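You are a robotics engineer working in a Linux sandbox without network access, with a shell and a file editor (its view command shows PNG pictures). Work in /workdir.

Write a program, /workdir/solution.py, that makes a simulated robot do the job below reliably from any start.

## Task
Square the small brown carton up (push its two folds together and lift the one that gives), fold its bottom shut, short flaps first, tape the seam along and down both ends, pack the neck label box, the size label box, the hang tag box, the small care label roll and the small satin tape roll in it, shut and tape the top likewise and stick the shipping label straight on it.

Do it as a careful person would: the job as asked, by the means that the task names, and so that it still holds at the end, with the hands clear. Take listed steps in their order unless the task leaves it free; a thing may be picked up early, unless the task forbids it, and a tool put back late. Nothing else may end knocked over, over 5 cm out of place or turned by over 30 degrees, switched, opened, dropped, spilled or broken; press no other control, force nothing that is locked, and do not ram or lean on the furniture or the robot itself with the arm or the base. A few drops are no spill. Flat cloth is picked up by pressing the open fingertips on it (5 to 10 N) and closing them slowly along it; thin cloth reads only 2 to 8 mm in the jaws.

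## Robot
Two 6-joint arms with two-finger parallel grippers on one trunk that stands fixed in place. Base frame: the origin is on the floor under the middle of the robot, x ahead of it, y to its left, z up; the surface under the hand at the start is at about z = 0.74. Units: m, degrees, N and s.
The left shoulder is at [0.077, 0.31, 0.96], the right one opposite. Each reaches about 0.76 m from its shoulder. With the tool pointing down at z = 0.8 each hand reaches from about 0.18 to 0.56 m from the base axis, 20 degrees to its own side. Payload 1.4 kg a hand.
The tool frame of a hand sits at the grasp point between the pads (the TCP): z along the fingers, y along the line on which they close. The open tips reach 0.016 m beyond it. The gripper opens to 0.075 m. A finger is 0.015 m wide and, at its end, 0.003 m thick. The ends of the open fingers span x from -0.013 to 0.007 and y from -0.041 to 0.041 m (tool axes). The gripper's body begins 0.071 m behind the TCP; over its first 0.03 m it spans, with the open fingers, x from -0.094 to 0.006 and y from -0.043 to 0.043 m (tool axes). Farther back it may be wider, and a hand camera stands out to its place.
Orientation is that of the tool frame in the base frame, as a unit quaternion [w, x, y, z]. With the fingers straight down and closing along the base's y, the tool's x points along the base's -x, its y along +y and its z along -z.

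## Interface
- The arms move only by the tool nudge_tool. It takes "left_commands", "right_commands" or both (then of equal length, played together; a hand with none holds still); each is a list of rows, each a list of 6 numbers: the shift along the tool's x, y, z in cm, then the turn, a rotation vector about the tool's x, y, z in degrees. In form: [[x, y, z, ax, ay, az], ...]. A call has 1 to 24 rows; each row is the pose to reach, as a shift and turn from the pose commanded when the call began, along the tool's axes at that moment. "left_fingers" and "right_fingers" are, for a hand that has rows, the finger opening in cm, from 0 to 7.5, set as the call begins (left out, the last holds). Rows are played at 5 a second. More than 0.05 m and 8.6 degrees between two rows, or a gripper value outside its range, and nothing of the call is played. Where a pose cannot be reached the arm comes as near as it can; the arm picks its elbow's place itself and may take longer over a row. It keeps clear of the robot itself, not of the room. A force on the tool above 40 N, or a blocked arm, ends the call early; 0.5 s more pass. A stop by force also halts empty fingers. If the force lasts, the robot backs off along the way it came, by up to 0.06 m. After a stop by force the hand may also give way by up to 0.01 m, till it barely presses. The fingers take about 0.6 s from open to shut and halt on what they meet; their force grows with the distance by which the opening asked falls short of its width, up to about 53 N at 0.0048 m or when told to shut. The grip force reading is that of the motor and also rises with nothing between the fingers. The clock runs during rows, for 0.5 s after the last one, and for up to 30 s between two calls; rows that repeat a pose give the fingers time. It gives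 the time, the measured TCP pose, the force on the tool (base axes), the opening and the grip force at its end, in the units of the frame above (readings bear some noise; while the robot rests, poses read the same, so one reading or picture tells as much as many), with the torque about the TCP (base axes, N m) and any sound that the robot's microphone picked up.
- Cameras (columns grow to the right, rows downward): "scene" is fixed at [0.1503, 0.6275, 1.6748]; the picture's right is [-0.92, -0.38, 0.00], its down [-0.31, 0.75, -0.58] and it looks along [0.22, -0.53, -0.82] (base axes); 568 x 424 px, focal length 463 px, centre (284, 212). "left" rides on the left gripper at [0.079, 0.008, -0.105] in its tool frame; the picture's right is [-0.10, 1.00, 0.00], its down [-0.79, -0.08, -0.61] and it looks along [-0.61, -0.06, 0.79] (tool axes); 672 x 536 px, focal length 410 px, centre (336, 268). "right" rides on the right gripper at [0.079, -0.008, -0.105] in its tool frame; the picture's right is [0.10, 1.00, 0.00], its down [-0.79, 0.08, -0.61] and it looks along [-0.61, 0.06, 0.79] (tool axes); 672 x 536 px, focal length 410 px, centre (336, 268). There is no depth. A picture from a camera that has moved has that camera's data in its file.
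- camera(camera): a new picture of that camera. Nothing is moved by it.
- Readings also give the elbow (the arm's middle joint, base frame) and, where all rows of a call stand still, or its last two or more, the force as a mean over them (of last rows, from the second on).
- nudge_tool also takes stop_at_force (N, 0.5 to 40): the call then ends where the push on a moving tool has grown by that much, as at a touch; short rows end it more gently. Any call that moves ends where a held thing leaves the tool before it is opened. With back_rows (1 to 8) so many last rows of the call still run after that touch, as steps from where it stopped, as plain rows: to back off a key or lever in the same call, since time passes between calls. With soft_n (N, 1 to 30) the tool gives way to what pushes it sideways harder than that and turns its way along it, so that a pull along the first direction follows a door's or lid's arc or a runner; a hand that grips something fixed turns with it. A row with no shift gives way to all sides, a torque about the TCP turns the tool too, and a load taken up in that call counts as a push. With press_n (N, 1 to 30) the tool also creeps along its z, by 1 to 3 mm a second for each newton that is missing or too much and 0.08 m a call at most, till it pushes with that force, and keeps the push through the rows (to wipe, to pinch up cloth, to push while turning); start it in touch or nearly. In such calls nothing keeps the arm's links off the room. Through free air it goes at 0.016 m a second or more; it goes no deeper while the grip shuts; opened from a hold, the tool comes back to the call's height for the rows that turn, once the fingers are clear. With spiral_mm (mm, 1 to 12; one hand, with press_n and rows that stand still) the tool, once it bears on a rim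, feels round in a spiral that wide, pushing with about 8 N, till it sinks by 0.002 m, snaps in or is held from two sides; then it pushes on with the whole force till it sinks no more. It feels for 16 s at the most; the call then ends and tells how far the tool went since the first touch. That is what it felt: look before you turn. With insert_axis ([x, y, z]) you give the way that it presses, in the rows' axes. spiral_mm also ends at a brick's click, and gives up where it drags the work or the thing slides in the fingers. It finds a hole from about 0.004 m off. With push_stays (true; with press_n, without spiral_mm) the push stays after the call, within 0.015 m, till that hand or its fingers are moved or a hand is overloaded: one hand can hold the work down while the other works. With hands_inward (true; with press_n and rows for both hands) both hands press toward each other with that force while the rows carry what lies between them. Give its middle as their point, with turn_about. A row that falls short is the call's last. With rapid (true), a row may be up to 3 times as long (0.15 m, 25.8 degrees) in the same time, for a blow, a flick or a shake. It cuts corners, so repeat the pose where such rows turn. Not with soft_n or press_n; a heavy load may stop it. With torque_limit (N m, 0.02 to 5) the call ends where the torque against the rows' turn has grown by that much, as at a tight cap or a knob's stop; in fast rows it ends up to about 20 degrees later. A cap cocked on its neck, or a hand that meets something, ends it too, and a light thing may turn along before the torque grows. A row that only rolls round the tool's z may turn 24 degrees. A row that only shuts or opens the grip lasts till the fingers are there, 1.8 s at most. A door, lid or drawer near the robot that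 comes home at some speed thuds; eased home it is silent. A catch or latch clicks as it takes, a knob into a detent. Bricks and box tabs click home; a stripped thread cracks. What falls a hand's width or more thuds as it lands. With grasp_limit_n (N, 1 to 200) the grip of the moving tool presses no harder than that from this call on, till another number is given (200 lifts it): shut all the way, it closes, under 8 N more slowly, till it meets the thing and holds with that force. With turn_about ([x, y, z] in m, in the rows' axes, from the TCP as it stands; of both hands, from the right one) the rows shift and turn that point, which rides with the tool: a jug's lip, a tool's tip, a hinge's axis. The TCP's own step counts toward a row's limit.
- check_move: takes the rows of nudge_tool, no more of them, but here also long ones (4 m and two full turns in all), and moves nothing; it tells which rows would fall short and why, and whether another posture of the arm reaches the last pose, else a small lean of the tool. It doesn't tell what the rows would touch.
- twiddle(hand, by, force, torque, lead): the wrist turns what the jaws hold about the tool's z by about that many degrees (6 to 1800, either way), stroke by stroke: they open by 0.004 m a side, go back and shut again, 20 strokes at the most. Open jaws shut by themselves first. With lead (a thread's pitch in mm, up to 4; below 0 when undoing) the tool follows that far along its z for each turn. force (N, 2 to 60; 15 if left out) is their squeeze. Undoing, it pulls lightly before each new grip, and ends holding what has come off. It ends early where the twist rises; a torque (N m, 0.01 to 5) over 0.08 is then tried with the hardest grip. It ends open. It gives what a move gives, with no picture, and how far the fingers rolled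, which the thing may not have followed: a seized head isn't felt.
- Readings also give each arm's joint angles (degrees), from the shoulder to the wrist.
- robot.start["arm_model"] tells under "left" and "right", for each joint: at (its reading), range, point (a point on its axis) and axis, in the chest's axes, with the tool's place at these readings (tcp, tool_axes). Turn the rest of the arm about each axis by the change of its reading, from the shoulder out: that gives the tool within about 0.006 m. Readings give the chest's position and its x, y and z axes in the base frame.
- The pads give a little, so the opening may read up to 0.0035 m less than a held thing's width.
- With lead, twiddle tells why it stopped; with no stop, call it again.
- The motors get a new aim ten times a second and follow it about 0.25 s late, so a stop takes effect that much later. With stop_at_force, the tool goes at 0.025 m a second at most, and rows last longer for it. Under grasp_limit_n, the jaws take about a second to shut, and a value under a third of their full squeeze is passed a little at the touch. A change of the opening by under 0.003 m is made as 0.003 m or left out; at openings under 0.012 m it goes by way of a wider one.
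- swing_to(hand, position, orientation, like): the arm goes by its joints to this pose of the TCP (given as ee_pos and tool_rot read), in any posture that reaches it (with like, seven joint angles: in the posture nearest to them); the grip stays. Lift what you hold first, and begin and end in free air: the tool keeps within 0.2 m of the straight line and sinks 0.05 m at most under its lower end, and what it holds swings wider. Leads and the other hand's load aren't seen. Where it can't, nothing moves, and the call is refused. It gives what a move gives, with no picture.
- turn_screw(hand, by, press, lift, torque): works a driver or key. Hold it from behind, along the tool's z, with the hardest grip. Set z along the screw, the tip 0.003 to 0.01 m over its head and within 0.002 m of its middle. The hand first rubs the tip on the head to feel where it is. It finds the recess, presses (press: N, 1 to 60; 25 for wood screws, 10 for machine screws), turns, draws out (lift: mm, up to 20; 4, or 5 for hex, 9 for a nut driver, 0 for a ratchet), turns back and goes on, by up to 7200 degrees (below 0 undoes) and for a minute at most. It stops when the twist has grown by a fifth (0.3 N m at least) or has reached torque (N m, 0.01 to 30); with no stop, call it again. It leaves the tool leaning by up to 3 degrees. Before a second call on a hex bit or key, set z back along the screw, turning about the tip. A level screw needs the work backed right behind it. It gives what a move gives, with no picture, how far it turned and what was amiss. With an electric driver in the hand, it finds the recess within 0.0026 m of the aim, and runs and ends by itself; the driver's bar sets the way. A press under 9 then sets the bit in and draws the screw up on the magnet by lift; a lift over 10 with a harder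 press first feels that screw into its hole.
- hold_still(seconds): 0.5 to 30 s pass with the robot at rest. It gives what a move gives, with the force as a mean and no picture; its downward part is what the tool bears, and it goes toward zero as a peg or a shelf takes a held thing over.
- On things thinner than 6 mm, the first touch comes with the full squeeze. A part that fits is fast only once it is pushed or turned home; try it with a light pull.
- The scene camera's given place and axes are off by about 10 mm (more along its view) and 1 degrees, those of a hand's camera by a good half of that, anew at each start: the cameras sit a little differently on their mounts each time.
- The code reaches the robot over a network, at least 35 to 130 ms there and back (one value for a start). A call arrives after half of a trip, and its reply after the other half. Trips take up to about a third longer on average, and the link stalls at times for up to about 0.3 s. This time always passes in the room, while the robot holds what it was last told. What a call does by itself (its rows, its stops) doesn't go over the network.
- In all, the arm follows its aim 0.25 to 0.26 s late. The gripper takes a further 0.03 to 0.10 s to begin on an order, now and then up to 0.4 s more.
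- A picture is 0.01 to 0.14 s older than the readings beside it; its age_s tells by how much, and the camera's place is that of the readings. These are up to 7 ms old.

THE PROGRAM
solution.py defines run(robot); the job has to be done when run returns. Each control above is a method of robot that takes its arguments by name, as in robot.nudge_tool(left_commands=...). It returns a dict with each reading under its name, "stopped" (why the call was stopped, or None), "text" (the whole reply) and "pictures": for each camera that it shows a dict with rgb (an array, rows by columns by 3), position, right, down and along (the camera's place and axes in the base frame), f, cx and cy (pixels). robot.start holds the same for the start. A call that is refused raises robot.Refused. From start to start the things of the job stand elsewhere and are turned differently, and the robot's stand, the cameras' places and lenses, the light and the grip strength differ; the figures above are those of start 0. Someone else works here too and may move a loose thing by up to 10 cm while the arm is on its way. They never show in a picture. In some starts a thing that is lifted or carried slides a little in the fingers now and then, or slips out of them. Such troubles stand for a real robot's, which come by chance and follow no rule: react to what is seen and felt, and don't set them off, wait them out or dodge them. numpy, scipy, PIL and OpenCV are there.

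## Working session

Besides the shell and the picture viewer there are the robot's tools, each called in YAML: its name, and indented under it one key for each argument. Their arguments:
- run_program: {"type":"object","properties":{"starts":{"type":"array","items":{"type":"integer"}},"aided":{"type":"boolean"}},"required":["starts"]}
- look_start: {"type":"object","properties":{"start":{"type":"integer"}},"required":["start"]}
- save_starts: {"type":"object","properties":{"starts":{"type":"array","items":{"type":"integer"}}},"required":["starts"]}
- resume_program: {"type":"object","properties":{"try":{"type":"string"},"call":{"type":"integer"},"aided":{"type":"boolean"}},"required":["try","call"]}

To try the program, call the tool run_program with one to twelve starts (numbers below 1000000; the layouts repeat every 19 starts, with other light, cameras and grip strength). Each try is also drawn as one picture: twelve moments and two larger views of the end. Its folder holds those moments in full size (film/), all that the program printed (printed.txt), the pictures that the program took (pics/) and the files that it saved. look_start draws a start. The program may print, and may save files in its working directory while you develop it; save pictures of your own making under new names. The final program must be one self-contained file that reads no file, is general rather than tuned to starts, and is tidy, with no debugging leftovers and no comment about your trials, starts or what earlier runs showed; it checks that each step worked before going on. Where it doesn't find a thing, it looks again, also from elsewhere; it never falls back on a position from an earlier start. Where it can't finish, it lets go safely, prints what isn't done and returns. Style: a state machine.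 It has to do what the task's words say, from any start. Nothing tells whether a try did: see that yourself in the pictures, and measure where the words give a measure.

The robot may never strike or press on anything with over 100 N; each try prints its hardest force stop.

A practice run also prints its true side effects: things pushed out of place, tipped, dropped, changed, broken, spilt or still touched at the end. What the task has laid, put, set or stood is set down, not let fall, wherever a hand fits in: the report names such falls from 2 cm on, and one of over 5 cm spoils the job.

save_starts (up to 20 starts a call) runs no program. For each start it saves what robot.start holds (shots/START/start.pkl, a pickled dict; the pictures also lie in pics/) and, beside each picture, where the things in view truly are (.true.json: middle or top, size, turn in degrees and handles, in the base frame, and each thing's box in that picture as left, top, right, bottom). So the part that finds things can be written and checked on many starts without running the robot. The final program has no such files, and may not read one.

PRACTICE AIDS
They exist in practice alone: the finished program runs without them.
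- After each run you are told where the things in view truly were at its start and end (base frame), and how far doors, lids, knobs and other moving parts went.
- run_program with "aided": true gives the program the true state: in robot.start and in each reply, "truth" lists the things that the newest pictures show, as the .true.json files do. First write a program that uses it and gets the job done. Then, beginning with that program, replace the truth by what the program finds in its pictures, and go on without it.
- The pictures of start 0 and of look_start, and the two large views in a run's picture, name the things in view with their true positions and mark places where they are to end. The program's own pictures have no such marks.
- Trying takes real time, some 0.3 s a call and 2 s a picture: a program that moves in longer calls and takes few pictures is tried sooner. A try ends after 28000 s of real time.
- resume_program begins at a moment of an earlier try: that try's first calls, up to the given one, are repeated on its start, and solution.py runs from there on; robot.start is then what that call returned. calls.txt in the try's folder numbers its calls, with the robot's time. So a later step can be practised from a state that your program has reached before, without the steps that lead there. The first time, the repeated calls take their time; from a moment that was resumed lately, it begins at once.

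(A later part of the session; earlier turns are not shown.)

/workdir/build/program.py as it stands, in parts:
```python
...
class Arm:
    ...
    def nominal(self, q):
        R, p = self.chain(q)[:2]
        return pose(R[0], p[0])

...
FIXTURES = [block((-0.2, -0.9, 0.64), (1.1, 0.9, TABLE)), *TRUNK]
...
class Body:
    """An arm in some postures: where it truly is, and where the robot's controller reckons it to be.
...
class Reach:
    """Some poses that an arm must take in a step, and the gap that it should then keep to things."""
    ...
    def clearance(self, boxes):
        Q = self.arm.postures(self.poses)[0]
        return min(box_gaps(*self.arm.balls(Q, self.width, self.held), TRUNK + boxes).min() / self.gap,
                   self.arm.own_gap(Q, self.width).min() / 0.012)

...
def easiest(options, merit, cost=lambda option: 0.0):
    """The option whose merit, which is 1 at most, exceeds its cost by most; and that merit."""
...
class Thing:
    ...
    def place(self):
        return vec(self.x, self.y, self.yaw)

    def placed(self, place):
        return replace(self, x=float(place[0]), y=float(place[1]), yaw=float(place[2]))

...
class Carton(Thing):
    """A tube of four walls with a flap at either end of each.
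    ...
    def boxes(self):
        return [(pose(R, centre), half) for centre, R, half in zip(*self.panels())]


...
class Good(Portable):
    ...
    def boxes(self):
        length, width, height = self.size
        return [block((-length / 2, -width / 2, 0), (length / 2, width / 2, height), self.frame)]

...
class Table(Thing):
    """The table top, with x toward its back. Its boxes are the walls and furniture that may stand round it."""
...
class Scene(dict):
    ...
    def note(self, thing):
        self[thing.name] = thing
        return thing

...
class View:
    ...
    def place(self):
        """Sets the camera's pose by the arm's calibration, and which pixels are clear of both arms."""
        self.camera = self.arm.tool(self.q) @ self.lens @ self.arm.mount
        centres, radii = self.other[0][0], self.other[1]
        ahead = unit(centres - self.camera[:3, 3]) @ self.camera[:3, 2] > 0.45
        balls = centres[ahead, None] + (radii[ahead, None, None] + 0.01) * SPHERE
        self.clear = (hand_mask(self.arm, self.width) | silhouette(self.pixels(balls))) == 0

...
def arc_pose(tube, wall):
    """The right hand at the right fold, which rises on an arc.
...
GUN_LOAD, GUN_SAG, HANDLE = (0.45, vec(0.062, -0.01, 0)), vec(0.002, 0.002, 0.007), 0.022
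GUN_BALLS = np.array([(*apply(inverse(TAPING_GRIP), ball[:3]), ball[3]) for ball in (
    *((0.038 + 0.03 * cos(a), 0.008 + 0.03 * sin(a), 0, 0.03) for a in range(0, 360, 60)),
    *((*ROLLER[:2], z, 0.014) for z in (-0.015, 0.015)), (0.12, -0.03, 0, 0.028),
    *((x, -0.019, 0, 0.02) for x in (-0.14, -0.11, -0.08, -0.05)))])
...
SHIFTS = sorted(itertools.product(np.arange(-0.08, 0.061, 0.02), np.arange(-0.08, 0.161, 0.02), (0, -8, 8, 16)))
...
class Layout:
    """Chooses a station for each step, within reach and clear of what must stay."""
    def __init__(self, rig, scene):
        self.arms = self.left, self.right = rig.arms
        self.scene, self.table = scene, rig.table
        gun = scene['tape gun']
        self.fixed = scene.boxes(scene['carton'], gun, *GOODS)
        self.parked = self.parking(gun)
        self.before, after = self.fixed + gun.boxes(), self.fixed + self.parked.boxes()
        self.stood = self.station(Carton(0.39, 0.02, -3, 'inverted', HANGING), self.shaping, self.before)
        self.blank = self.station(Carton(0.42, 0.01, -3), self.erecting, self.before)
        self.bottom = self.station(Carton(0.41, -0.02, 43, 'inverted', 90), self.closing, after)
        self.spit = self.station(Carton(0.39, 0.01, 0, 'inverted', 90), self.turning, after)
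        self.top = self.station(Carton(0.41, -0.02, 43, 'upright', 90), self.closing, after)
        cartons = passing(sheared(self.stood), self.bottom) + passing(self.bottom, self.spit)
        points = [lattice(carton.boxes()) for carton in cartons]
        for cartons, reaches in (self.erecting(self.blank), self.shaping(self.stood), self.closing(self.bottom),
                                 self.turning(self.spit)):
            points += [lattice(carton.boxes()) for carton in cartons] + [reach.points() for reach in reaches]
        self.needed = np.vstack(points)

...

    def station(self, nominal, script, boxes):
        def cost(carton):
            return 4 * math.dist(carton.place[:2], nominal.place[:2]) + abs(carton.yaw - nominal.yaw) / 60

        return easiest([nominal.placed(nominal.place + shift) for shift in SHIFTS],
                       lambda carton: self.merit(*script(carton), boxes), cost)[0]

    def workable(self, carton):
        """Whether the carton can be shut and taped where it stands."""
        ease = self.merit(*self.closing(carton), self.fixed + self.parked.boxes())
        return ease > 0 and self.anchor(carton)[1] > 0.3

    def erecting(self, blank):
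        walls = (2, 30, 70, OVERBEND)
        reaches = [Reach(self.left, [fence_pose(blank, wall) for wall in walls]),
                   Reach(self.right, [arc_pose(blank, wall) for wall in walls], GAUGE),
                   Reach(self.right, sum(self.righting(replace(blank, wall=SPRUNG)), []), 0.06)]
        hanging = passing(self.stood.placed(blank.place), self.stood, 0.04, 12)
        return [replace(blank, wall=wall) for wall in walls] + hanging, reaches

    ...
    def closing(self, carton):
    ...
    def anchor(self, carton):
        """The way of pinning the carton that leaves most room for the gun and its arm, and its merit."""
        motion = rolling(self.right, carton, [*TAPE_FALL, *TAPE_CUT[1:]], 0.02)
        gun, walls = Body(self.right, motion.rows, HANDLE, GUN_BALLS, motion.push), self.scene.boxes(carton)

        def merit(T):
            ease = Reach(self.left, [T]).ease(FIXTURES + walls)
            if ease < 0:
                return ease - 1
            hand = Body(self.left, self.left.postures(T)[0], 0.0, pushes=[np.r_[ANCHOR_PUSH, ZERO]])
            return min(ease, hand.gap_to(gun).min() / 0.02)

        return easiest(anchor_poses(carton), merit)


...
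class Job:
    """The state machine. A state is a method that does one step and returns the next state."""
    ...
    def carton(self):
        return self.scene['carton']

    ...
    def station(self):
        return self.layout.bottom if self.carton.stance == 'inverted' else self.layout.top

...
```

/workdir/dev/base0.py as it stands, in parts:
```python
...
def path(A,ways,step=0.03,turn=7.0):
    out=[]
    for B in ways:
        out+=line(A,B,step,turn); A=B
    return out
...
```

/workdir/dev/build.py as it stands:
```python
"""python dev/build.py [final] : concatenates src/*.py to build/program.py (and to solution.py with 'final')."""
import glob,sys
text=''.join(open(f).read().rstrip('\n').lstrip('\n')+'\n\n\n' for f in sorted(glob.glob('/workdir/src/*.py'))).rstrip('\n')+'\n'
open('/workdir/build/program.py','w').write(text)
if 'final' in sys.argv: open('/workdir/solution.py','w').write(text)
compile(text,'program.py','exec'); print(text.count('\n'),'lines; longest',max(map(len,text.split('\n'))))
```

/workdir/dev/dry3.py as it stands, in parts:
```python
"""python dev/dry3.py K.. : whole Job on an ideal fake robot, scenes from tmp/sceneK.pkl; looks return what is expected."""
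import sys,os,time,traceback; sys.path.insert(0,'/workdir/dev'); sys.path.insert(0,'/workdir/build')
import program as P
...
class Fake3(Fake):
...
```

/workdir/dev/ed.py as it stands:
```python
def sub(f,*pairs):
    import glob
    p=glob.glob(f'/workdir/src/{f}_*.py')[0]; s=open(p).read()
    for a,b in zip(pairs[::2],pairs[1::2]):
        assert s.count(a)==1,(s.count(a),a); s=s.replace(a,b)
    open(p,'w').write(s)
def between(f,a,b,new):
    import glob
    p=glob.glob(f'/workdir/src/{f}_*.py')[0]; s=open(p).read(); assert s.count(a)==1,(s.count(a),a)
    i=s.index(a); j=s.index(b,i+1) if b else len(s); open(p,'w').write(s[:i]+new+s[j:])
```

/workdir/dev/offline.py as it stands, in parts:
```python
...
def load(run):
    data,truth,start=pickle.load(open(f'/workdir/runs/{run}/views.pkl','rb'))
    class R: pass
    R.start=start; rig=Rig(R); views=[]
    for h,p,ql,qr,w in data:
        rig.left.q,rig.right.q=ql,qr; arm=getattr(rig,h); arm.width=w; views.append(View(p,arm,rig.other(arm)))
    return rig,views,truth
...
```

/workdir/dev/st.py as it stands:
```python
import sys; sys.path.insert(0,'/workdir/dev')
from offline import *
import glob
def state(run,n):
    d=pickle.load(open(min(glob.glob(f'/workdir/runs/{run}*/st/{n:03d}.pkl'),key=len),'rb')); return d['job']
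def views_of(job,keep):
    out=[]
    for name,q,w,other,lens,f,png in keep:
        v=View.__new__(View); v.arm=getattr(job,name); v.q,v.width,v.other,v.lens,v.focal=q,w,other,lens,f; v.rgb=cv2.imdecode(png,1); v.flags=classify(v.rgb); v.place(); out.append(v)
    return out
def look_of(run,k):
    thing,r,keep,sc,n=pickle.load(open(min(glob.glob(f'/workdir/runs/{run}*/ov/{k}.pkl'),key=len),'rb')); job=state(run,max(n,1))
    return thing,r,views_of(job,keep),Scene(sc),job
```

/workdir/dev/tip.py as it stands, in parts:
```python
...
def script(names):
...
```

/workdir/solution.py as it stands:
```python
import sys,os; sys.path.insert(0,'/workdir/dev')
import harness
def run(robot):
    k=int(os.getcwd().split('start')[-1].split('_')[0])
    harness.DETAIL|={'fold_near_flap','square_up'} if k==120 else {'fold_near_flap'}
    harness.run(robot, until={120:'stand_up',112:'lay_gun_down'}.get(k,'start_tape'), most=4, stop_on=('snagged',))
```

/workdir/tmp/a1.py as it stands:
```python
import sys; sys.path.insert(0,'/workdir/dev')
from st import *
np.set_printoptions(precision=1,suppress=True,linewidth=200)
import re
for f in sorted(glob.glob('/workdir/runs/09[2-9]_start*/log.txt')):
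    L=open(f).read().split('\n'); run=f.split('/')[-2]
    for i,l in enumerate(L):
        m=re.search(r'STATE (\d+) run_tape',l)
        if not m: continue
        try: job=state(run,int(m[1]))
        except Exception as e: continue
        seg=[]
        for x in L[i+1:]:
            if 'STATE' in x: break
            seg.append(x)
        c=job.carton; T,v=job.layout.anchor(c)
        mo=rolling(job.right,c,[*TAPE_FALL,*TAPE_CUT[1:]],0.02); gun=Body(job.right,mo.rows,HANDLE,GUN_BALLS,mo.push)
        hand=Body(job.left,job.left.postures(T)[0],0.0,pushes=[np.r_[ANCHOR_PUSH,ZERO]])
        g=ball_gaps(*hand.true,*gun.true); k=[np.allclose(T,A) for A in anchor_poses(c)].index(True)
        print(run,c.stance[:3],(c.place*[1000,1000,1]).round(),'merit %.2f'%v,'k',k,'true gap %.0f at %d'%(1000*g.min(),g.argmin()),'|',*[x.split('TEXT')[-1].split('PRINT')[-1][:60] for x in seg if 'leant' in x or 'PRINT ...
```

```bash
cd /workdir && diff -r tmp/src_093 src | grep -v '^[<>] *$' | head -230; (timeout 300 python tmp/a1.py 2>&1 | awk '{print}' | sort -k7 | cut -c1-170 | head -50)
```

```text
diff -r tmp/src_093/e_models.py src/e_models.py
129a130,132
> ON_EDGE = rot(EX, 90)
131,132c134,158
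< class Good(Thing):
<     """A box or a roll to be packed; base is the height of its underside."""
---
> class Portable(Thing):
>     """Something that is carried, and stands at the height base.
>     Its rests are the ways in which it can stand, the proper one first. After a fall it may stand on an edge;
>     its underside then faces along y.
>     """
>     base: float = TABLE
>     edge: int = 0
>     @property
>     def frame(self):
>         return pose(rot_z(self.yaw), (self.x, self.y, self.base)) @ self.rests[self.edge]
>     def stances(self):
>         return [replace(self, yaw=-90.0, edge=edge) for edge in range(len(self.rests))]
>     def toppled(self, side):
>         """How it lies once it has been tipped off its edge, along y or against it."""
>         x, y, _ = self.over(0, side * (self.thickness / 2 + self.centre[2] - TABLE), 0)
>         return replace(self, x=x, y=y, yaw=self.yaw + azimuth(ON_EDGE.T @ self.rests[self.edge][:3, 0]), edge=0)
> @dataclass(frozen=True)
> class Good(Portable):
>     """A box or a roll to be packed."""
137d162
<     base: float = TABLE
140,141c165,177
<     def frame(self):
<         return pose(rot_z(self.yaw), (self.x, self.y, self.base))
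---
>     def rests(self):
>         length, width, height = self.size
>         on_side = pose(ON_EDGE, (0, height / 2, width / 2))
>         on_end = pose(ON_EDGE @ rot_z(90), (0, height / 2, length / 2))
>         return [np.eye(4), on_side] + [on_end] * (not self.round)
>     @property
>     def centre(self):
>         return self.at(0, 0, self.thickness / 2)
>     @property
>     def thickness(self):
>         return self.size[2]
153c189
<         return [self.yaw] if self.round else super().turns(point)
---
>         return [self.yaw] if self.round and not self.edge else super().turns(point)
156c192
<         return {key: spread for key, spread in spreads.items() if key != 'yaw' or not self.round}
---
>         return {key: spread for key, spread in spreads.items() if key != 'yaw' or self.edge or not self.round}
166a203,206
>     def turns(self, point):
>         """On edge, it is the mouth toward the robot that shows."""
>         return azimuth(point) + np.arange(-170, 0, 20) if self.edge else [self.yaw]
171,175c211,216
< GOODS = (Good(0, 0, 0, 'neck label box', (0.09, 0.05, 0.034), Colour.GREEN),
<          Good(0, 0, 0, 'size label box', (0.075, 0.045, 0.03), Colour.YELLOW),
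<          Good(0, 0, 0, 'hang tag box', (0.095, 0.052, 0.036), Colour.BLUE),
<          PrintedRoll(0, 0, 0, 'care label roll', (0.055, 0.055, 0.032), Colour.CARD, True),
<          Good(0, 0, 0, 'satin tape roll', (0.055, 0.055, 0.032), Colour.PINK, True))
---
> GOODS = tuple(kind(0, 0, 0, name=name, size=size, colour=colour, round=size[0] == size[1])
>               for kind, name, size, colour in ((Good, 'neck label box', (0.09, 0.05, 0.034), Colour.GREEN),
>                                                (Good, 'size label box', (0.075, 0.045, 0.03), Colour.YELLOW),
>                                                (Good, 'hang tag box', (0.095, 0.052, 0.036), Colour.BLUE),
>                                                (PrintedRoll, 'care label roll', (0.055, 0.055, 0.032), Colour.CARD),
>                                                (Good, 'satin tape roll', (0.055, 0.055, 0.032), Colour.PINK)))
179c220
< class Gun(Thing):
---
> class Gun(Portable):
181,182c222,224
<     base: float = TABLE
<     name, colour, other_colours, period = 'tape gun', Colour.RED | Colour.PINK, Colour.TAPE | Colour.CARD, 360
---
>     name, other_colours, period, thickness = 'tape gun', Colour.TAPE | Colour.CARD, 360, 0.053
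>     rests = pose(np.eye(3), (0, 0, 0.029)), pose(ON_EDGE @ rot_z(158), (0, 0, 0.048))
>     ROLL = vec(0.038, 0.008, 0)
185,186c227,234
<     def frame(self):
<         return pose(rot_z(self.yaw), (self.x, self.y, self.base + 0.029))
---
>     def centre(self):
>         return self.at(*self.ROLL)
>     @property
>     def colour(self):
>         """Lying, it is known by its red handle and hub; on edge the tape hides the hub and counts too."""
>         red = Colour.RED | Colour.PINK
>         return red | self.other_colours if self.edge else red
189,190c237,245
<         return [corners(block((-0.151, -0.03, -0.012), (-0.023, -0.008, 0.012), self.frame)),
<                 apply(self.frame, cylinder(0.038, 0.008, 0.037, 0.025, 0.025))]
---
>         if self.edge:
>             strip = [(x, y, z) for x, y in ((0.06, -0.04), (0.14, -0.062), (0.153, -0.05), (0.142, -0.038))
>                      for z in (-0.024, 0.024)]
>             parts = (corners(block((-0.151, -0.03, -0.018), (-0.012, -0.008, 0.012))),
>                      cylinder(*self.ROLL[:2], 0.0545, -0.024, 0.024), np.array(strip))
>         else:
>             parts = (corners(block((-0.151, -0.03, -0.012), (-0.023, -0.008, 0.012))),
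>                      cylinder(*self.ROLL[:2], 0.037, 0.025, 0.025))
>         return [apply(self.frame, part) for part in parts]
diff -r tmp/src_093/h_eyes.py src/h_eyes.py
32c32
<     patches = [(abs(math.log(count / (1 + item.view.cover(guess(point, 0).marks()).sum()))), point)
---
>     patches = [(abs(math.log(count / (1 + item.view.cover(guess(point, thing.yaw).marks()).sum()))), point)
70a71,74
> def nearest(arms, spot):
>     return min(arms, key=lambda arm: math.dist(arm.root[:2], spot))
108c112
<             self.seek(thing, views, self.rig.arms, UNSEEN)
---
>             self.seek([thing], views, self.rig.arms, UNSEEN)
148,149c152,153
<             nearest = 1 + np.argmin(np.abs(np.array(chosen[1:]) - arm.aim).max(1))
<             self.rig.travel({arm: chosen.pop(nearest)}, UNSEEN, rest=1)
---
>             closest = 1 + np.argmin(np.abs(np.array(chosen[1:]) - arm.aim).max(1))
>             self.rig.travel({arm: chosen.pop(closest)}, UNSEEN, rest=1)
153,156c157,158
<     def seek(self, thing, views, arms, boxes):
<         """Finds a thing in the pictures at hand, or else looks over the table for it, adding to them."""
<         def nearest(spot):
<             return min(arms, key=lambda arm: math.dist(arm.root[:2], spot))
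---
>     def seek(self, states, views, arms, boxes):
>         """Finds a thing in the pictures at hand, or else looks over the table for it, adding to them.
157a160,165
>         If it may be in several states, it takes two close views to tell them apart.
>         """
>         def best(pictures):
>             return max((find(state, pictures, {}, others) for state in states), key=lambda result: result[1])
>         thing = states[0]
161,164c169,174
<             found, quality = find(thing, new, {}, others) if new else (None, 0.0)
<             if HINT < quality < SURE:
<                 closer = self.inspect(found, [nearest(found.place[:2])], boxes, earlier=views)
<                 found, quality = find(thing, closer, {}, others)
---
>             found, quality = best(new) if new else (None, 0.0)
>             if quality > HINT and (quality < SURE or states[1:]):
>                 closer = []
>                 for _ in states[:2]:
>                     closer += self.inspect(found, [nearest(arms, found.place[:2])], boxes, earlier=views + closer)
>                 found, quality = best(closer)
171c181,182
<             new = self.shoot({nearest(spot): patch(*spot)}, boxes + self.scene.boxes(), (0.36, 0.56), earlier=views)
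---
>             new = self.shoot({nearest(arms, spot): patch(*spot)}, boxes + self.scene.boxes(), (0.36, 0.56),
>                              earlier=views)
208c219,225
<         return found or self.seek(thing, [], arms, [])
---
>         return found or self.seek([thing], [], arms, [])
>     def retrace(self, thing):
>         """A thing that has fallen, wherever and in whichever way it has come to rest."""
>         arms, spot = self.rig.arms, thing.place[:2]
>         views = self.shoot({nearest(arms, spot): patch(*spot)}, self.scene.boxes(), (0.3, 0.5))
>         return self.seek(thing.stances(), views, arms, [])
diff -r tmp/src_093/i_handling.py src/i_handling.py
161a162,166
> def gun_grip(along, yaw, pitch, lean=0):
>     """The fingers about the gun's handle, in the gun's frame; they may lean about the handle to reach farther."""
>     return pose(rot(EX, lean) @ down(yaw, pitch), (along, -0.019, abs(lean) / 2300 - 0.003))
163,164c168,170
< TURNING_GRIP = pose(rot(EY, -12) @ np.diag([-1.0, 1, -1]), (-0.085, -0.019, -0.003))
< TAPING_GRIP = pose(np.diag([1.0, -1, -1]), (-0.037, -0.019, -0.005))
---
> TURNING_GRIP, TAPING_GRIP = gun_grip(-0.085, 0, 12), raised(gun_grip(-0.037, 180, 0), -0.002)
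> GUN_GRIPS = [gun_grip(along, yaw, pitch, lean) for lean in (0, 12, -12, 24, -24, 36, -36)
>              for pitch in (12, 28, -8, 44, 58) for along in (-0.085, -0.05, -0.135) for yaw in (0, 180)]
179a186,187
> TAPE_DETOUR = np.array([TAPE_FALL[-2], (0.137, -0.012, 59, 0, 0), (0.135, -0.021, 59, 0, 0),
>                         (0.1255, -0.021, 59, -5.4, -1.2), TAPE_FALL[-1]])
234a243,252
> def tipping_poses(thing, side, yaw, pitch):
>     """The way down onto a thing on edge, the tilt that takes it past its balance, and the way off it."""
>     half, middle = thing.thickness / 2, thing.centre[2] - TABLE
>     T = tip_at(down(thing.yaw + yaw, pitch), thing.centre + EZ * (middle - 0.018))
>     hinge = pose(rot_z(thing.yaw), thing.over(0, side * half, 0))
>     tilts = [hinge @ pose(rot(-EX * side, angle), ZERO) @ inverse(hinge) @ T
>              for angle in steps(0, azimuth((middle, half)) + 14, 6)]
>     return [raised(T, HOVER), T, *tilts, shifted(tilts[-1], EZ * 0.01 - tilts[-1][:3, 2] * 0.045)]
248,250c266,268
< BERTHS = {'neck label box': Berth(0.058, 0, 46, 0.018), 'size label box': Berth(0.069, 0.034, 46, 0.007),
<           'hang tag box': Berth(-0.044, 0, -3, 0.031), 'care label roll': Berth(-0.004, 0.036, 3, 0),
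<           'satin tape roll': Berth(-0.066, 0.036, -7, 0)}
---
> BERTHS = {'neck label box': Berth(0.065, 0, 46, 0.01), 'size label box': Berth(0.073, 0.034, 46, 0.002),
>           'hang tag box': Berth(-0.047, 0, -3, 0.034), 'care label roll': Berth(-0.008, 0.036, 1, 0),
>           'satin tape roll': Berth(-0.07, 0.036, -7, 0)}
diff -r tmp/src_093/j_layout.py src/j_layout.py
52c52,53
<         return self.merit(*self.closing(carton), self.fixed + self.parked.boxes()) > 0
---
>         ease = self.merit(*self.closing(carton), self.fixed + self.parked.boxes())
>         return ease > 0 and self.anchor(carton)[1] > 0.3
136c137
<                         self.table.margin(place.at(0.04, 0, 0)) / 0.06,
---
>                         self.table.margin(place.centre) / 0.06,
149a151,194
>     def shunting(self, gun, goal):
>         """A grip on the gun and the place to take it to: the goal, or else the nearest to it that will do."""
>         boxes, shape = self.scene.boxes(gun), apply(inverse(gun.frame), lattice(gun.boxes()))
>         def remoteness(place):
>             return math.dist(place.at(-0.04, 0, 0), goal.at(-0.04, 0, 0)) + abs(wrap(place.yaw - goal.yaw)) / 500
>         def reached(poses, boxes):
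>             return Reach(self.right, poses, 0.06, gap=0.008).ease(boxes) > 0.3
>         def clear(frames):
>             gaps = [gap(apply(T, shape), boxes) for T in frames]
>             margins = [self.table.margin(apply(T, Gun.ROLL)) for T in frames]
>             return min(gaps) > min(0.008, gaps[0] - 0.003) and min(margins) > min(0.04, margins[0] - 0.003)
>         def moved(turn, way, far):
>             middle = gun.centre + rot_z(way) @ EX * far
>             return gun.placed((*(middle - rot_z(gun.yaw + turn) @ Gun.ROLL)[:2], gun.yaw + turn))
>         moves = itertools.product((0, 25, -25, 55, -55), range(0, 360, 30), (0.04, 0.1))
>         places = [moved(*move) for move in (*moves, *((turn, 0, 0) for turn in (25, -25, 55, -55, 90, -90)))]
>         places = [place for place in places if remoteness(place) < remoteness(gun) - 0.015]
>         grips = [grip for grip in GUN_GRIPS if reached(gun.frame @ grip, boxes + gun.boxes()[1:])][:20]
>         for place, grip in itertools.product([goal, *sorted(places, key=remoteness)], grips):
>             way = line(gun.frame @ grip, place.frame @ grip, 0.03, 15)
>             if reached(way + [raised(way[-1], 0.05)], boxes) and clear([gun.frame, *(way @ inverse(grip))]):
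>                 return grip, place
>         raise Setback('the tape gun is out of reach')
>     def tipping(self, thing):
>         """An arm and its way to tip over a thing that stands on edge, and how that will then lie."""
>         def merit(option):
099_start112 inv [413.  25.  44.] merit -0.14 k 25 true gap -2 at 9 |  the left forearm leant on something, up to 11 N  run_tape: the tape gun has snagged
094_start50 inv [380.  27.  43.] merit -0.28 k 25 true gap -3 at 9 |  the left forearm leant on something, up to 12 N  run_tape: the tape gun has snagged
094_start45 inv [407.  -1.  40.] merit 0.62 k 0 true gap 12 at 14 |  run_tape: the tape broke on the way
094_start47 inv [385.  -3.  45.] merit 0.67 k 5 true gap 13 at 21 |
092_start25 inv [416.  35.  50.] merit 0.73 k 5 true gap 15 at 11 |
092_start35 inv [426.  25.  49.] merit 0.74 k 5 true gap 15 at 21 |
092_start26 inv [408.  -7.  48.] merit 0.89 k 4 true gap 18 at 21 |
092_start36 inv [419.  17.  48.] merit 0.91 k 4 true gap 19 at 18 |
092_start31 inv [419.   5.  46.] merit 0.95 k 4 true gap 19 at 18 |
092_start33 inv [420.   3.  48.] merit 0.95 k 4 true gap 19 at 18 |
092_start34 inv [414.   3.  46.] merit 0.95 k 4 true gap 19 at 18 |
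094_start47 inv [407.  -8.  46.] merit 0.95 k 4 true gap 19 at 18 |  run_tape: the tape gun has snagged
092_start37 upr [433. -18.  47.] merit 1.00 k 12 true gap 25 at 17 |
094_start41 inv [419. -13.  48.] merit 1.00 k 16 true gap 20 at 21 |
092_start25 upr [437.   2.  48.] merit 1.00 k 6 true gap 24 at 14 |
092_start1 inv [419. -17.  47.] merit 1.00 k 6 true gap 24 at 18 |
092_start1 upr [439. -24.  47.] merit 1.00 k 6 true gap 24 at 18 |
092_start19 inv [430. -24.  47.] merit 1.00 k 6 true gap 24 at 18 |
092_start26 upr [438. -27.  47.] merit 1.00 k 6 true gap 24 at 18 |
092_start31 upr [432. -12.  45.] merit 1.00 k 6 true gap 24 at 18 |
092_start33 upr [437. -21.  46.] merit 1.00 k 6 true gap 24 at 18 |
092_start34 upr [431. -17.  44.] merit 1.00 k 6 true gap 24 at 18 |
092_start35 upr [434. -11.  46.] merit 1.00 k 6 true gap 24 at 18 |
092_start36 upr [432. -14.  47.] merit 1.00 k 6 true gap 24 at 18 |
092_start37 inv [417. -11.  48.] merit 1.00 k 6 true gap 24 at 18 |
094_start39 inv [432. -33.  48.] merit 1.00 k 6 true gap 24 at 18 |
092_start19 upr [439. -21.  48.] merit 1.00 k 6 true gap 24 at 18 |  run_tape: a move was stopped (stopped in row 12 (right hand
092_start19 upr [440. -22.  48.] merit 1.00 k 6 true gap 24 at 18 |  run_tape: the tape broke on the way
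```

```bash
cd /workdir && diff tmp/src_093/k_job.py src/k_job.py | grep -v '^[<>] *$' | sed -n '/begin_fold\|outside\|fold_far\|far=4/,+6p' | head -70; grep -n "def begin_fold" -A42 tmp/src_093/k_job.py | head -70; cat dev/near.py
```

```text
<         self.play(arm.to(outside, T, step=0.009, push=[ZERO]))
---
>         self.play(arm.to(raised(outside, 0.006), raised(T, 0.006), T, step=0.009, push=[ZERO]))
347,351c367,372
<         self.press(right, RIGHT_FOLD, self.begin_fold(right, RIGHT_FOLD), 60, past_shut)
<         self.rig.wait(3)
<         self.play(right.along([RIGHT_FOLD.pose(carton, angle) for angle in steps(past_shut, 40, 12)], [ZERO]))
>             self.press(right, RIGHT_FOLD, self.begin_fold(right, RIGHT_FOLD), 60, past_shut)
>             self.rig.wait(3)
>             self.play(right.along([RIGHT_FOLD.pose(carton, angle) for angle in steps(past_shut, 40, 12)], [ZERO]))
>             carton = self.eyes.look(replace(carton, right=64.0), [left], wall=3, right=8, far=5, near=3)
>             require(carton.right > 50, 'the right flap sprang back')
359c380,381
<         left, right, carton = self.left, self.right, self.carton
>         carton = self.eyes.look(self.carton, [left], far=4)
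388,389c410,411
<         states = [replace(carton, near=near_angle, far=far_angle, right=short, left=short)
<                   for near_angle, far_angle, short in ((0, 0, 0), (0, 0, 60), (0, 50, 85), (50, 50, 85), (90, 90, 90))]
---
>         stages = (0, 0, 0, 0), (0, 64, 0, 0), (0, 64, 0, 60), (0, 85, 50, 85), (50, 85, 50, 85), (90, 90, 90, 90)
>         states = [replace(carton, **dict(zip(FLAPS, stage))) for stage in stages]
326:    def begin_fold(self, arm, fold):
327-        """Brings the slant of the fingers up to a flap from its outside; gives the flap's angle."""
328-        angle = min(getattr(self.carton, fold.flap), 40)
329-        T = fold.pose(self.carton, angle)
330-        outside = shifted(T, self.carton.toward(FLAPS[fold.flap] * 0.016))
331-        self.move({arm: raised(outside, 0.018)}, 0.0)
332-        self.play(arm.to(outside, T, step=0.009, push=[ZERO]))
333-        return angle
334-
335-    def press(self, arm, fold, *angles):
336-        for start, end in zip(angles, angles[1:]):
337-            if end > start:
338-                self.play(fold.press(arm, self.carton, start, end))
339-                shortfall = arm.lag @ self.carton.toward(fold.normal(end))
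340-                require(-0.035 < shortfall < 0.008, f'the {fold.flap} flap did not fold')
341-
342-    def fold_short_flaps(self):
343-        """Creases the right flap well past shut, then folds the left one and holds both down with one hand."""
344-        left, right = self.left, self.right
345-        self.move({left: left.rest})
346-        carton, past_shut = self.carton, 112 if self.carton.stance == 'inverted' else 105
347-        self.press(right, RIGHT_FOLD, self.begin_fold(right, RIGHT_FOLD), 60, past_shut)
348-        self.rig.wait(3)
349-        self.play(right.along([RIGHT_FOLD.pose(carton, angle) for angle in steps(past_shut, 40, 12)], [ZERO]))
350-        carton = self.eyes.look(replace(carton, right=64.0), [left], wall=3, right=8, far=5, near=3)
351-        require(carton.right > 50, 'the right flap sprang back')
352-        self.press(right, LEFT_FOLD, self.begin_fold(right, LEFT_FOLD), 60, 98)
353-        self.play(right.to(BRIDGE.pose(carton, 100), step=0.01, push=BRIDGE.push(carton, 100)))
354-        self.scene.note(replace(carton, right=92.0, left=92.0))
355-        return self.fold_far_flap
356-
357-    def fold_far_flap(self):
358-        """Folds the far flap over the short ones; the right hand leaves them and pins it."""
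359-        left, right, carton = self.left, self.right, self.carton
360-        start = self.begin_fold(left, FAR_FOLD)
361-        self.press(left, FAR_FOLD, start, max(start, 25), 50)
362-        if right.push.any():
363-            T = raised(right.goal, 0.06)
364-            self.play(right.to(T, shifted(T, carton.toward((-0.02, -0.04, 0.05))), step=0.02, push=[ZERO]))
365-        self.press(left, FAR_FOLD, 50, 70, 93)
366-        self.scene.note(replace(carton, far=90.0, right=90.0, left=90.0))
367-        self.move({right: raised(pin_pose(carton), 0.025)}, 0.0)
368-        self.play(right.to(pin_pose(carton), step=0.008))
import sys,glob,re
for run in sys.argv[1:]:
  for f in sorted(glob.glob(f'/workdir/runs/{run}_start*/log.txt')):
    L=open(f).read().split('\n')
    for i,l in enumerate(L):
        if 'STATE' in l and 'fold_near_flap' in l:
            out=[]
            for m in L[i+1:i+9]:
                if 'STATE' in m or 'let_go' in m: break
                e=re.search(r'err (\(.*?\) -?\d+)',m); e=e and e[1].replace(',-1)',')').replace(',0)',')')
                if 'shoot' in m and not out: out.append('pre'+str(e))
                elif ' fit ' in m and len(out)==1: out.append(re.search(r'q\S+',m)[0]+' '+re.search(r'(inv|upr)\w+ (w\d+)',m)[2]+' '+str(e))
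                elif 'press' in m and len(out)==2: out.append('| '+re.search(r'(lag|L)\(.*?\)',m)[0]+' '+str(e)+' '+str((re.search(r' fb?(-?\d+)',m) or 'xx')[0]))
                elif 'PRINT' in m: out.append('FAIL')
            print(f.split('/')[-2][:3],f.split('start')[-1][:-8],*out)
```

```bash
cd /workdir && cat > tmp/e.py <<'EOF'
import sys; sys.path.insert(0,'/workdir/dev')
from ed import *
sub('j','''        self.bottom = self.station(Carton(0.41, -0.02, 43, 'inverted', 90), self.closing, after)
''','''        self.bottom = self.station(Carton(0.41, -0.02, 43, 'inverted', 90), self.closing, after, self.pinnable)
''','''        self.top = self.station(Carton(0.41, -0.02, 43, 'upright', 90), self.closing, after)
''','''        self.top = self.station(Carton(0.41, -0.02, 43, 'upright', 90), self.closing, after, self.pinnable)
''','''    def station(self, nominal, script, boxes):
        def cost(carton):
            return 4 * math.dist(carton.place[:2], nominal.place[:2]) + abs(carton.yaw - nominal.yaw) / 60

        return easiest([nominal.placed(nominal.place + shift) for shift in SHIFTS],
                       lambda carton: self.merit(*script(carton), boxes), cost)[0]

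    def workable(self, carton):
        """Whether the carton can be shut and taped where it stands."""
        ease = self.merit(*self.closing(carton), self.fixed + self.parked.boxes())
        return ease > 0 and self.anchor(carton)[1] > 0.3
''','''    def station(self, nominal, script, boxes, proviso=lambda carton: 1.0):
        def merit(carton):
            value = self.merit(*script(carton), boxes)
            return min(value, proviso(carton)) if value > 0 else value - 1

        def cost(carton):
            return 4 * math.dist(carton.place[:2], nominal.place[:2]) + abs(carton.yaw - nominal.yaw) / 60

        return easiest([nominal.placed(nominal.place + shift) for shift in SHIFTS], merit, cost)[0]

    def workable(self, carton):
        """Whether the carton can be shut and taped where it stands."""
        return self.merit(*self.closing(carton), self.fixed + self.parked.boxes()) > 0 and self.pinnable(carton) > 0.4

    def pinnable(self, carton):
        return self.anchor(carton)[1] / 0.75
''','''        gun, walls = Body(self.right, motion.rows, HANDLE, GUN_BALLS, motion.push), self.scene.boxes(carton)

        def merit(T):
            ease = Reach(self.left, [T]).ease(FIXTURES + walls)
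''','''        gun = Body(self.right, motion.rows, HANDLE, GUN_BALLS, motion.push)

        def merit(T):
            ease = Reach(self.left, [T]).ease(FIXTURES + self.fixed)
''')
EOF
python tmp/e.py && python dev/build.py && cat > tmp/st1.py <<'EOF'
import sys,time; sys.path.insert(0,'/workdir/dev'); sys.path.insert(0,'/workdir/build')
import program as P
from dry3 import *
for k in map(int,sys.argv[1:]):
    R=Fake3(k%19); job=P.Job(R); R.rig=job.rig; sc,tb=pickle.load(open(f'/workdir/tmp/scene{k}.pkl','rb'))
    job.scene.update(sc); job.rig.table=job.scene.note(P.Table(*pickle.load(open('/workdir/tmp/tables.pkl','rb'))[k]))
    t=time.process_time(); L=P.Layout(job.rig,job.scene); t=time.process_time()-t
    after=L.fixed+L.parked.boxes()
    f=job.scene['label feeder']
    r=P.Reach(L.right,[P.arc_pose(L.blank,w) for w in (2,14,30)],P.GAUGE).clearance(f.boxes()+job.scene['shipping label'].boxes())*15
    print(k,'%.0fs'%t,'blank',L.blank.place,'%.2f'%L.merit(*L.erecting(L.blank),L.before),'feeder gap %.0f'%r,*[f"| {c.place} {L.merit(*L.closing(c),after):.2f} {L.anchor(c)[1]:.2f}" for c in (L.bottom,L.top)],flush=True)
EOF
(timeout 500 python tmp/st1.py 0 1 2 3 4 5 6 7 8 9 > tmp/o1.txt 2>&1 &  timeout 500 python tmp/st1.py 10 11 12 13 14 15 16 17 18 > tmp/o2.txt 2>&1; wait); cat tmp/o1.txt tmp/o2.txt
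```

```text
2984 lines; longest 120
0 1s blank [ 0.42  0.01 -3.  ] 1.00 feeder gap 42 | [ 0.41  0.   43.  ] 1.00 0.88 | [ 0.43 -0.02 43.  ] 1.00 1.00
1 1s blank [ 0.42  0.01 -3.  ] 1.00 feeder gap 42 | [ 0.41  0.   43.  ] 1.00 0.88 | [ 0.43 -0.02 43.  ] 1.00 1.00
2 1s blank [ 0.42  0.01 -3.  ] 1.00 feeder gap 42 | [ 0.41  0.   43.  ] 1.00 0.88 | [ 0.43 -0.02 43.  ] 1.00 1.00
3 1s blank [ 0.42  0.01 -3.  ] 1.00 feeder gap 24 | [ 0.41  0.   43.  ] 1.00 0.88 | [ 0.43 -0.02 43.  ] 1.00 1.00
4 5s blank [  0.44   0.09 -11.  ] 1.00 feeder gap 30 | [ 0.41  0.   43.  ] 1.00 0.88 | [ 0.43  0.   43.  ] 1.00 1.00
5 1s blank [ 0.42  0.01 -3.  ] 1.00 feeder gap 42 | [ 0.41  0.   43.  ] 1.00 0.88 | [ 0.43 -0.02 43.  ] 1.00 1.00
6 8s blank [  0.42   0.13 -11.  ] 0.51 feeder gap 8 | [ 0.41  0.   43.  ] 1.00 0.88 | [ 0.43  0.   43.  ] 1.00 1.00
7 1s blank [ 0.42  0.01 -3.  ] 1.00 feeder gap 42 | [ 0.41  0.   43.  ] 1.00 0.88 | [ 0.43 -0.02 43.  ] 1.00 1.00
8 6s blank [ 0.46  0.03 -3.  ] 1.00 feeder gap 42 | [ 0.43 -0.02 43.  ] 0.50 1.00 | [ 0.45 -0.02 43.  ] 1.00 1.00
9 6s blank [ 0.42  0.15 -3.  ] 1.00 feeder gap 40 | [ 0.41  0.   43.  ] 1.00 0.88 | [ 0.43 -0.02 43.  ] 1.00 1.00
10 1s blank [ 0.42  0.01 -3.  ] 1.00 feeder gap 42 | [ 0.41  0.   43.  ] 1.00 0.88 | [ 0.43 -0.02 43.  ] 1.00 1.00
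11 1s blank [ 0.42  0.01 -3.  ] 1.00 feeder gap 42 | [ 0.41  0.   43.  ] 1.00 0.88 | [ 0.43 -0.02 43.  ] 1.00 1.00
12 6s blank [ 0.42  0.15 -3.  ] 1.00 feeder gap 25 | [ 0.41  0.   43.  ] 1.00 0.88 | [ 0.43 -0.02 43.  ] 1.00 1.00
13 1s blank [ 0.42  0.01 -3.  ] 1.00 feeder gap 42 | [ 0.41  0.   43.  ] 1.00 0.88 | [ 0.43 -0.02 43.  ] 1.00 1.00
14 1s blank [ 0.42  0.01 -3.  ] 1.00 feeder gap 42 | [ 0.41  0.   43.  ] 1.00 0.88 | [ 0.43 -0.02 43.  ] 1.00 1.00
15 1s blank [ 0.42  0.01 -3.  ] 1.00 feeder gap 42 | [ 0.41  0.   43.  ] 1.00 0.88 | [ 0.43 -0.02 43.  ] 1.00 1.00
16 1s blank [ 0.42  0.01 -3.  ] 1.00 feeder gap 42 | [ 0.41  0.   43.  ] 1.00 0.88 | [ 0.43 -0.02 43.  ] 1.00 1.00
17 2s blank [ 0.42  0.07 -3.  ] 1.00 feeder gap 31 | [ 0.41  0.   43.  ] 1.00 0.88 | [ 0.43 -0.02 43.  ] 1.00 1.00
18 7s blank [ 0.42  0.17 -3.  ] 1.00 feeder gap 21 | [ 0.41  0.   43.  ] 1.00 0.88 | [ 0.43 -0.02 43.  ] 1.00 1.00
```

```bash
cd /workdir && cat > tmp/st2.py <<'EOF'
import sys,time; sys.path.insert(0,'/workdir/dev'); sys.path.insert(0,'/workdir/build')
import program as P
from dry3 import *
import itertools
for k in map(int,sys.argv[1:]):
    R=Fake3(k%19); job=P.Job(R); R.rig=job.rig; sc,tb=pickle.load(open(f'/workdir/tmp/scene{k}.pkl','rb'))
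    job.scene.update(sc); job.rig.table=job.scene.note(P.Table(*pickle.load(open('/workdir/tmp/tables.pkl','rb'))[k]))
    L=P.Layout(job.rig,job.scene)
    print(k,{n:t.place.round(2) for n,t in job.scene.items() if n in('carton','label feeder','tape gun','table','board')},L.blank.place,L.stood.place)
    out=[]
    for x,y,yaw in itertools.product(np.arange(.34,.5,.02),np.arange(.07,.26,.02),(-35,-27,-19,-11,-3,5,13)):
        c=P.Carton(x,y,yaw); cs,rs=L.erecting(c); m=L.merit(cs,rs,L.before)
        if m>0.3: out.append((m,c.place,[round(r.ease(L.before),2) for r in rs],round(P.Reach(L.right,[P.arc_pose(c,w) for w in (2,14,30)],P.GAUGE).clearance(job.scene['label feeder'].boxes()+job.scene['shipping label'].boxes())*15)))
    for o in sorted(out,key=lambda o:-o[0])[:10]: print('   %.2f'%o[0],*o[1:])
EOF
(timeout 500 python tmp/st2.py 6 > tmp/o1.txt 2>&1 &  timeout 500 python tmp/st2.py 18 > tmp/o2.txt 2>&1; wait); cat tmp/o1.txt tmp/o2.txt; grep -n "square_up" -A14 runs/099_start120/log.txt | cut -c1-220 | head -50
```

```text
6 {'carton': array([  0.35,   0.01, -32.85]), 'board': array([ 0.62,  0.24, -4.09]), 'tape gun': array([ 0.33, -0.42, -7.5 ]), 'label feeder': array([ 0.51, -0.23, -1.7 ]), 'table': array([ 0.5 ,  0.01, -1.5 ])} [  0.42   0.13 -11.  ] [ 0.39  0.   -3.  ]
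   0.65 [  0.42   0.17 -11.  ] [1.0, np.float64(0.99), np.float64(0.65)] 15
   0.65 [  0.42   0.19 -11.  ] [np.float64(0.65), 1.0, np.float64(0.65)] 30
   0.57 [  0.42   0.15 -11.  ] [1.0, np.float64(0.57), np.float64(0.65)] 9
   0.51 [  0.42   0.13 -11.  ] [1.0, np.float64(0.51), np.float64(0.65)] 8
18 {'carton': array([ 0.33,  0.  , -6.12]), 'board': array([0.63, 0.08, 1.73]), 'tape gun': array([ 0.43, -0.46, 10.84]), 'label feeder': array([ 0.51, -0.26, 21.87]), 'table': array([ 0.48, -0.03,  0.  ])} [ 0.42  0.17 -3.  ] [ 0.39  0.   -3.  ]
   1.00 [ 0.42  0.17 -3.  ] [1.0, 1.0, 1.0] 21
   0.85 [0.4  0.17 5.  ] [1.0, np.float64(0.93), np.float64(0.85)] 23
   0.78 [ 0.38  0.15 13.  ] [1.0, np.float64(0.83), np.float64(0.78)] 12
   0.65 [  0.42   0.17 -11.  ] [1.0, 1.0, np.float64(0.65)] 34
   0.65 [  0.42   0.15 -11.  ] [1.0, 1.0, np.float64(0.65)] 17
   0.65 [  0.42   0.19 -11.  ] [np.float64(0.65), 1.0, np.float64(0.65)] 39
   0.53 [  0.42   0.13 -11.  ] [1.0, np.float64(0.53), np.float64(0.65)] 8
   0.49 [  0.44   0.15 -11.  ] [1.0, np.float64(0.49), 1.0] 7
   0.33 [  0.42   0.11 -11.  ] [1.0, np.float64(0.33), np.float64(0.65)] 5
59: 95   148 STATE 5 square_up
60: 96   153   square_up/travel:[2548] L lag(1,1,-3) R lag(-2,2,-2) | err (2,-1,0) -1 tilt 0 W2 l0 r0 b0
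61: 97   154 SHOW square_up:[2549] F(-4,75,-3)y80 B(5,-75,-2) lw2 L(-6,-1,1)ff(0.0,0.0,0.0)+(0.6,0.1,-0.5) R(-8,-2,-2)ff(0.0,0.0,0.0)+(0.8,0.3,0.5)
62: 98   156 SHOW square_up:[2550] F(-4,75,-3)y80 B(5,-75,-2) lw2 L(-5,-0,1)ff(0.0,0.0,-3.0)+(0.5,0.0,-0.5) R(-7,-2,-2)ff(0.0,0.0,-3.0)+(0.7,0.4,0.6)
63: 99   157 SHOW square_up:[2568] F(-4,73,-2)y81 B(5,-77,-2) lw2 L(-4,-4,-2)ff(-0.0,-1.5,0.0)+(0.4,1.1,0.8) R(-7,-2,-1)ff(0.0,0.0,-3.0)+(0.8,1.0,-0.3)
64:100   158 SHOW square_up:[2571] F(-4,73,-2)y80 B(5,-77,-2) lw2 L(-4,-6,-1)ff(0.0,-5.0,0.0)+(0.3,1.3,0.8) R(-8,-0,1)ff(-0.0,5.0,-2.0)+(0.8,0.6,-0.5)
65:101   160 SHOW square_up:[2573] F(-4,72,-3)y80 B(5,-78,-2) lw2 L(-5,-10,-0)ff(-0.0,-21.0,-0.1)+(0.2,2.1,0.9) R(-8,3,2)ff(-0.0,21.0,-0.3)+(0.9,-0.3,-0.3)
66:102   162 SHOW square_up/swing:[2576] F(-4,72,-4)y81 B(28,-75,-4) lw11 L(-4,-9,-0)ff(0.0,-15.9,-0.5)+(0.0,1.9,1.0) R(-5,0,-4)ff(-0.0,15.9,-1.6)+(0.4,-1.6,2.4)
67:103   165 SHOW square_up/swing:[2576] F(-4,73,-5)y81 B(94,-43,-6) lw39 L(-2,-6,-1)ff(0.0,-6.9,-1.3)+(0.4,0.9,0.9) R(-3,-1,1)ff(0.0,6.9,-2.0)+(0.5,0.6,-0.9)
68:104   170 SHOW square_up/swing:[2581] F(-61,43,-7)y82 B(81,100,-6) lw113 L(-1,-2,-1)ff(-0.0,-2.2,-1.5)+(0.4,0.8,-0.0) R(-2,6,3)ff(0.0,2.2,-2.1)+(0.2,-1.8,0.2)
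69-106   176 SHOW _up/leave/swing:[2583] F(-63,42,-7)y82 B(70,-34,-8) lw59 L(-3,-2,-2)ff(0.0,0.0,0.0)+(0.2,0.9,0.7) R(1,-3,2)ff(0.0,0.0,0.0)+(0.1,1.2,-1.4)
70:107   178 SHOW square_up/leave:[2583] F(-63,42,-7)y82 B(65,-42,-9) lw56 L(1,2,-3)ff(0.0,0.0,0.0)+(-0.3,0.3,0.7) R(1,-0,-1)ff(0.0,0.0,0.0)+(-0.2,-0.2,0.5)
71-107   178 STATE 6 review_tube
72-109   184   review_tube/look/sight/inspect/shoot/travel:[2589] L lag(2,1,-2) R lag(-3,1,-1) | err (7,-3,0) 1 tilt 0 b0 l0 r0 W56 f0
73-118   189     fit q0.94 carton (433,125) -8.8 lying w54 n0 f0 r0 l0 | err (0,-0,0) 1 tilt 0 b0 l0 r0 W56 f0 [ov13]
74-118   189 STATE 7 stand_up
```

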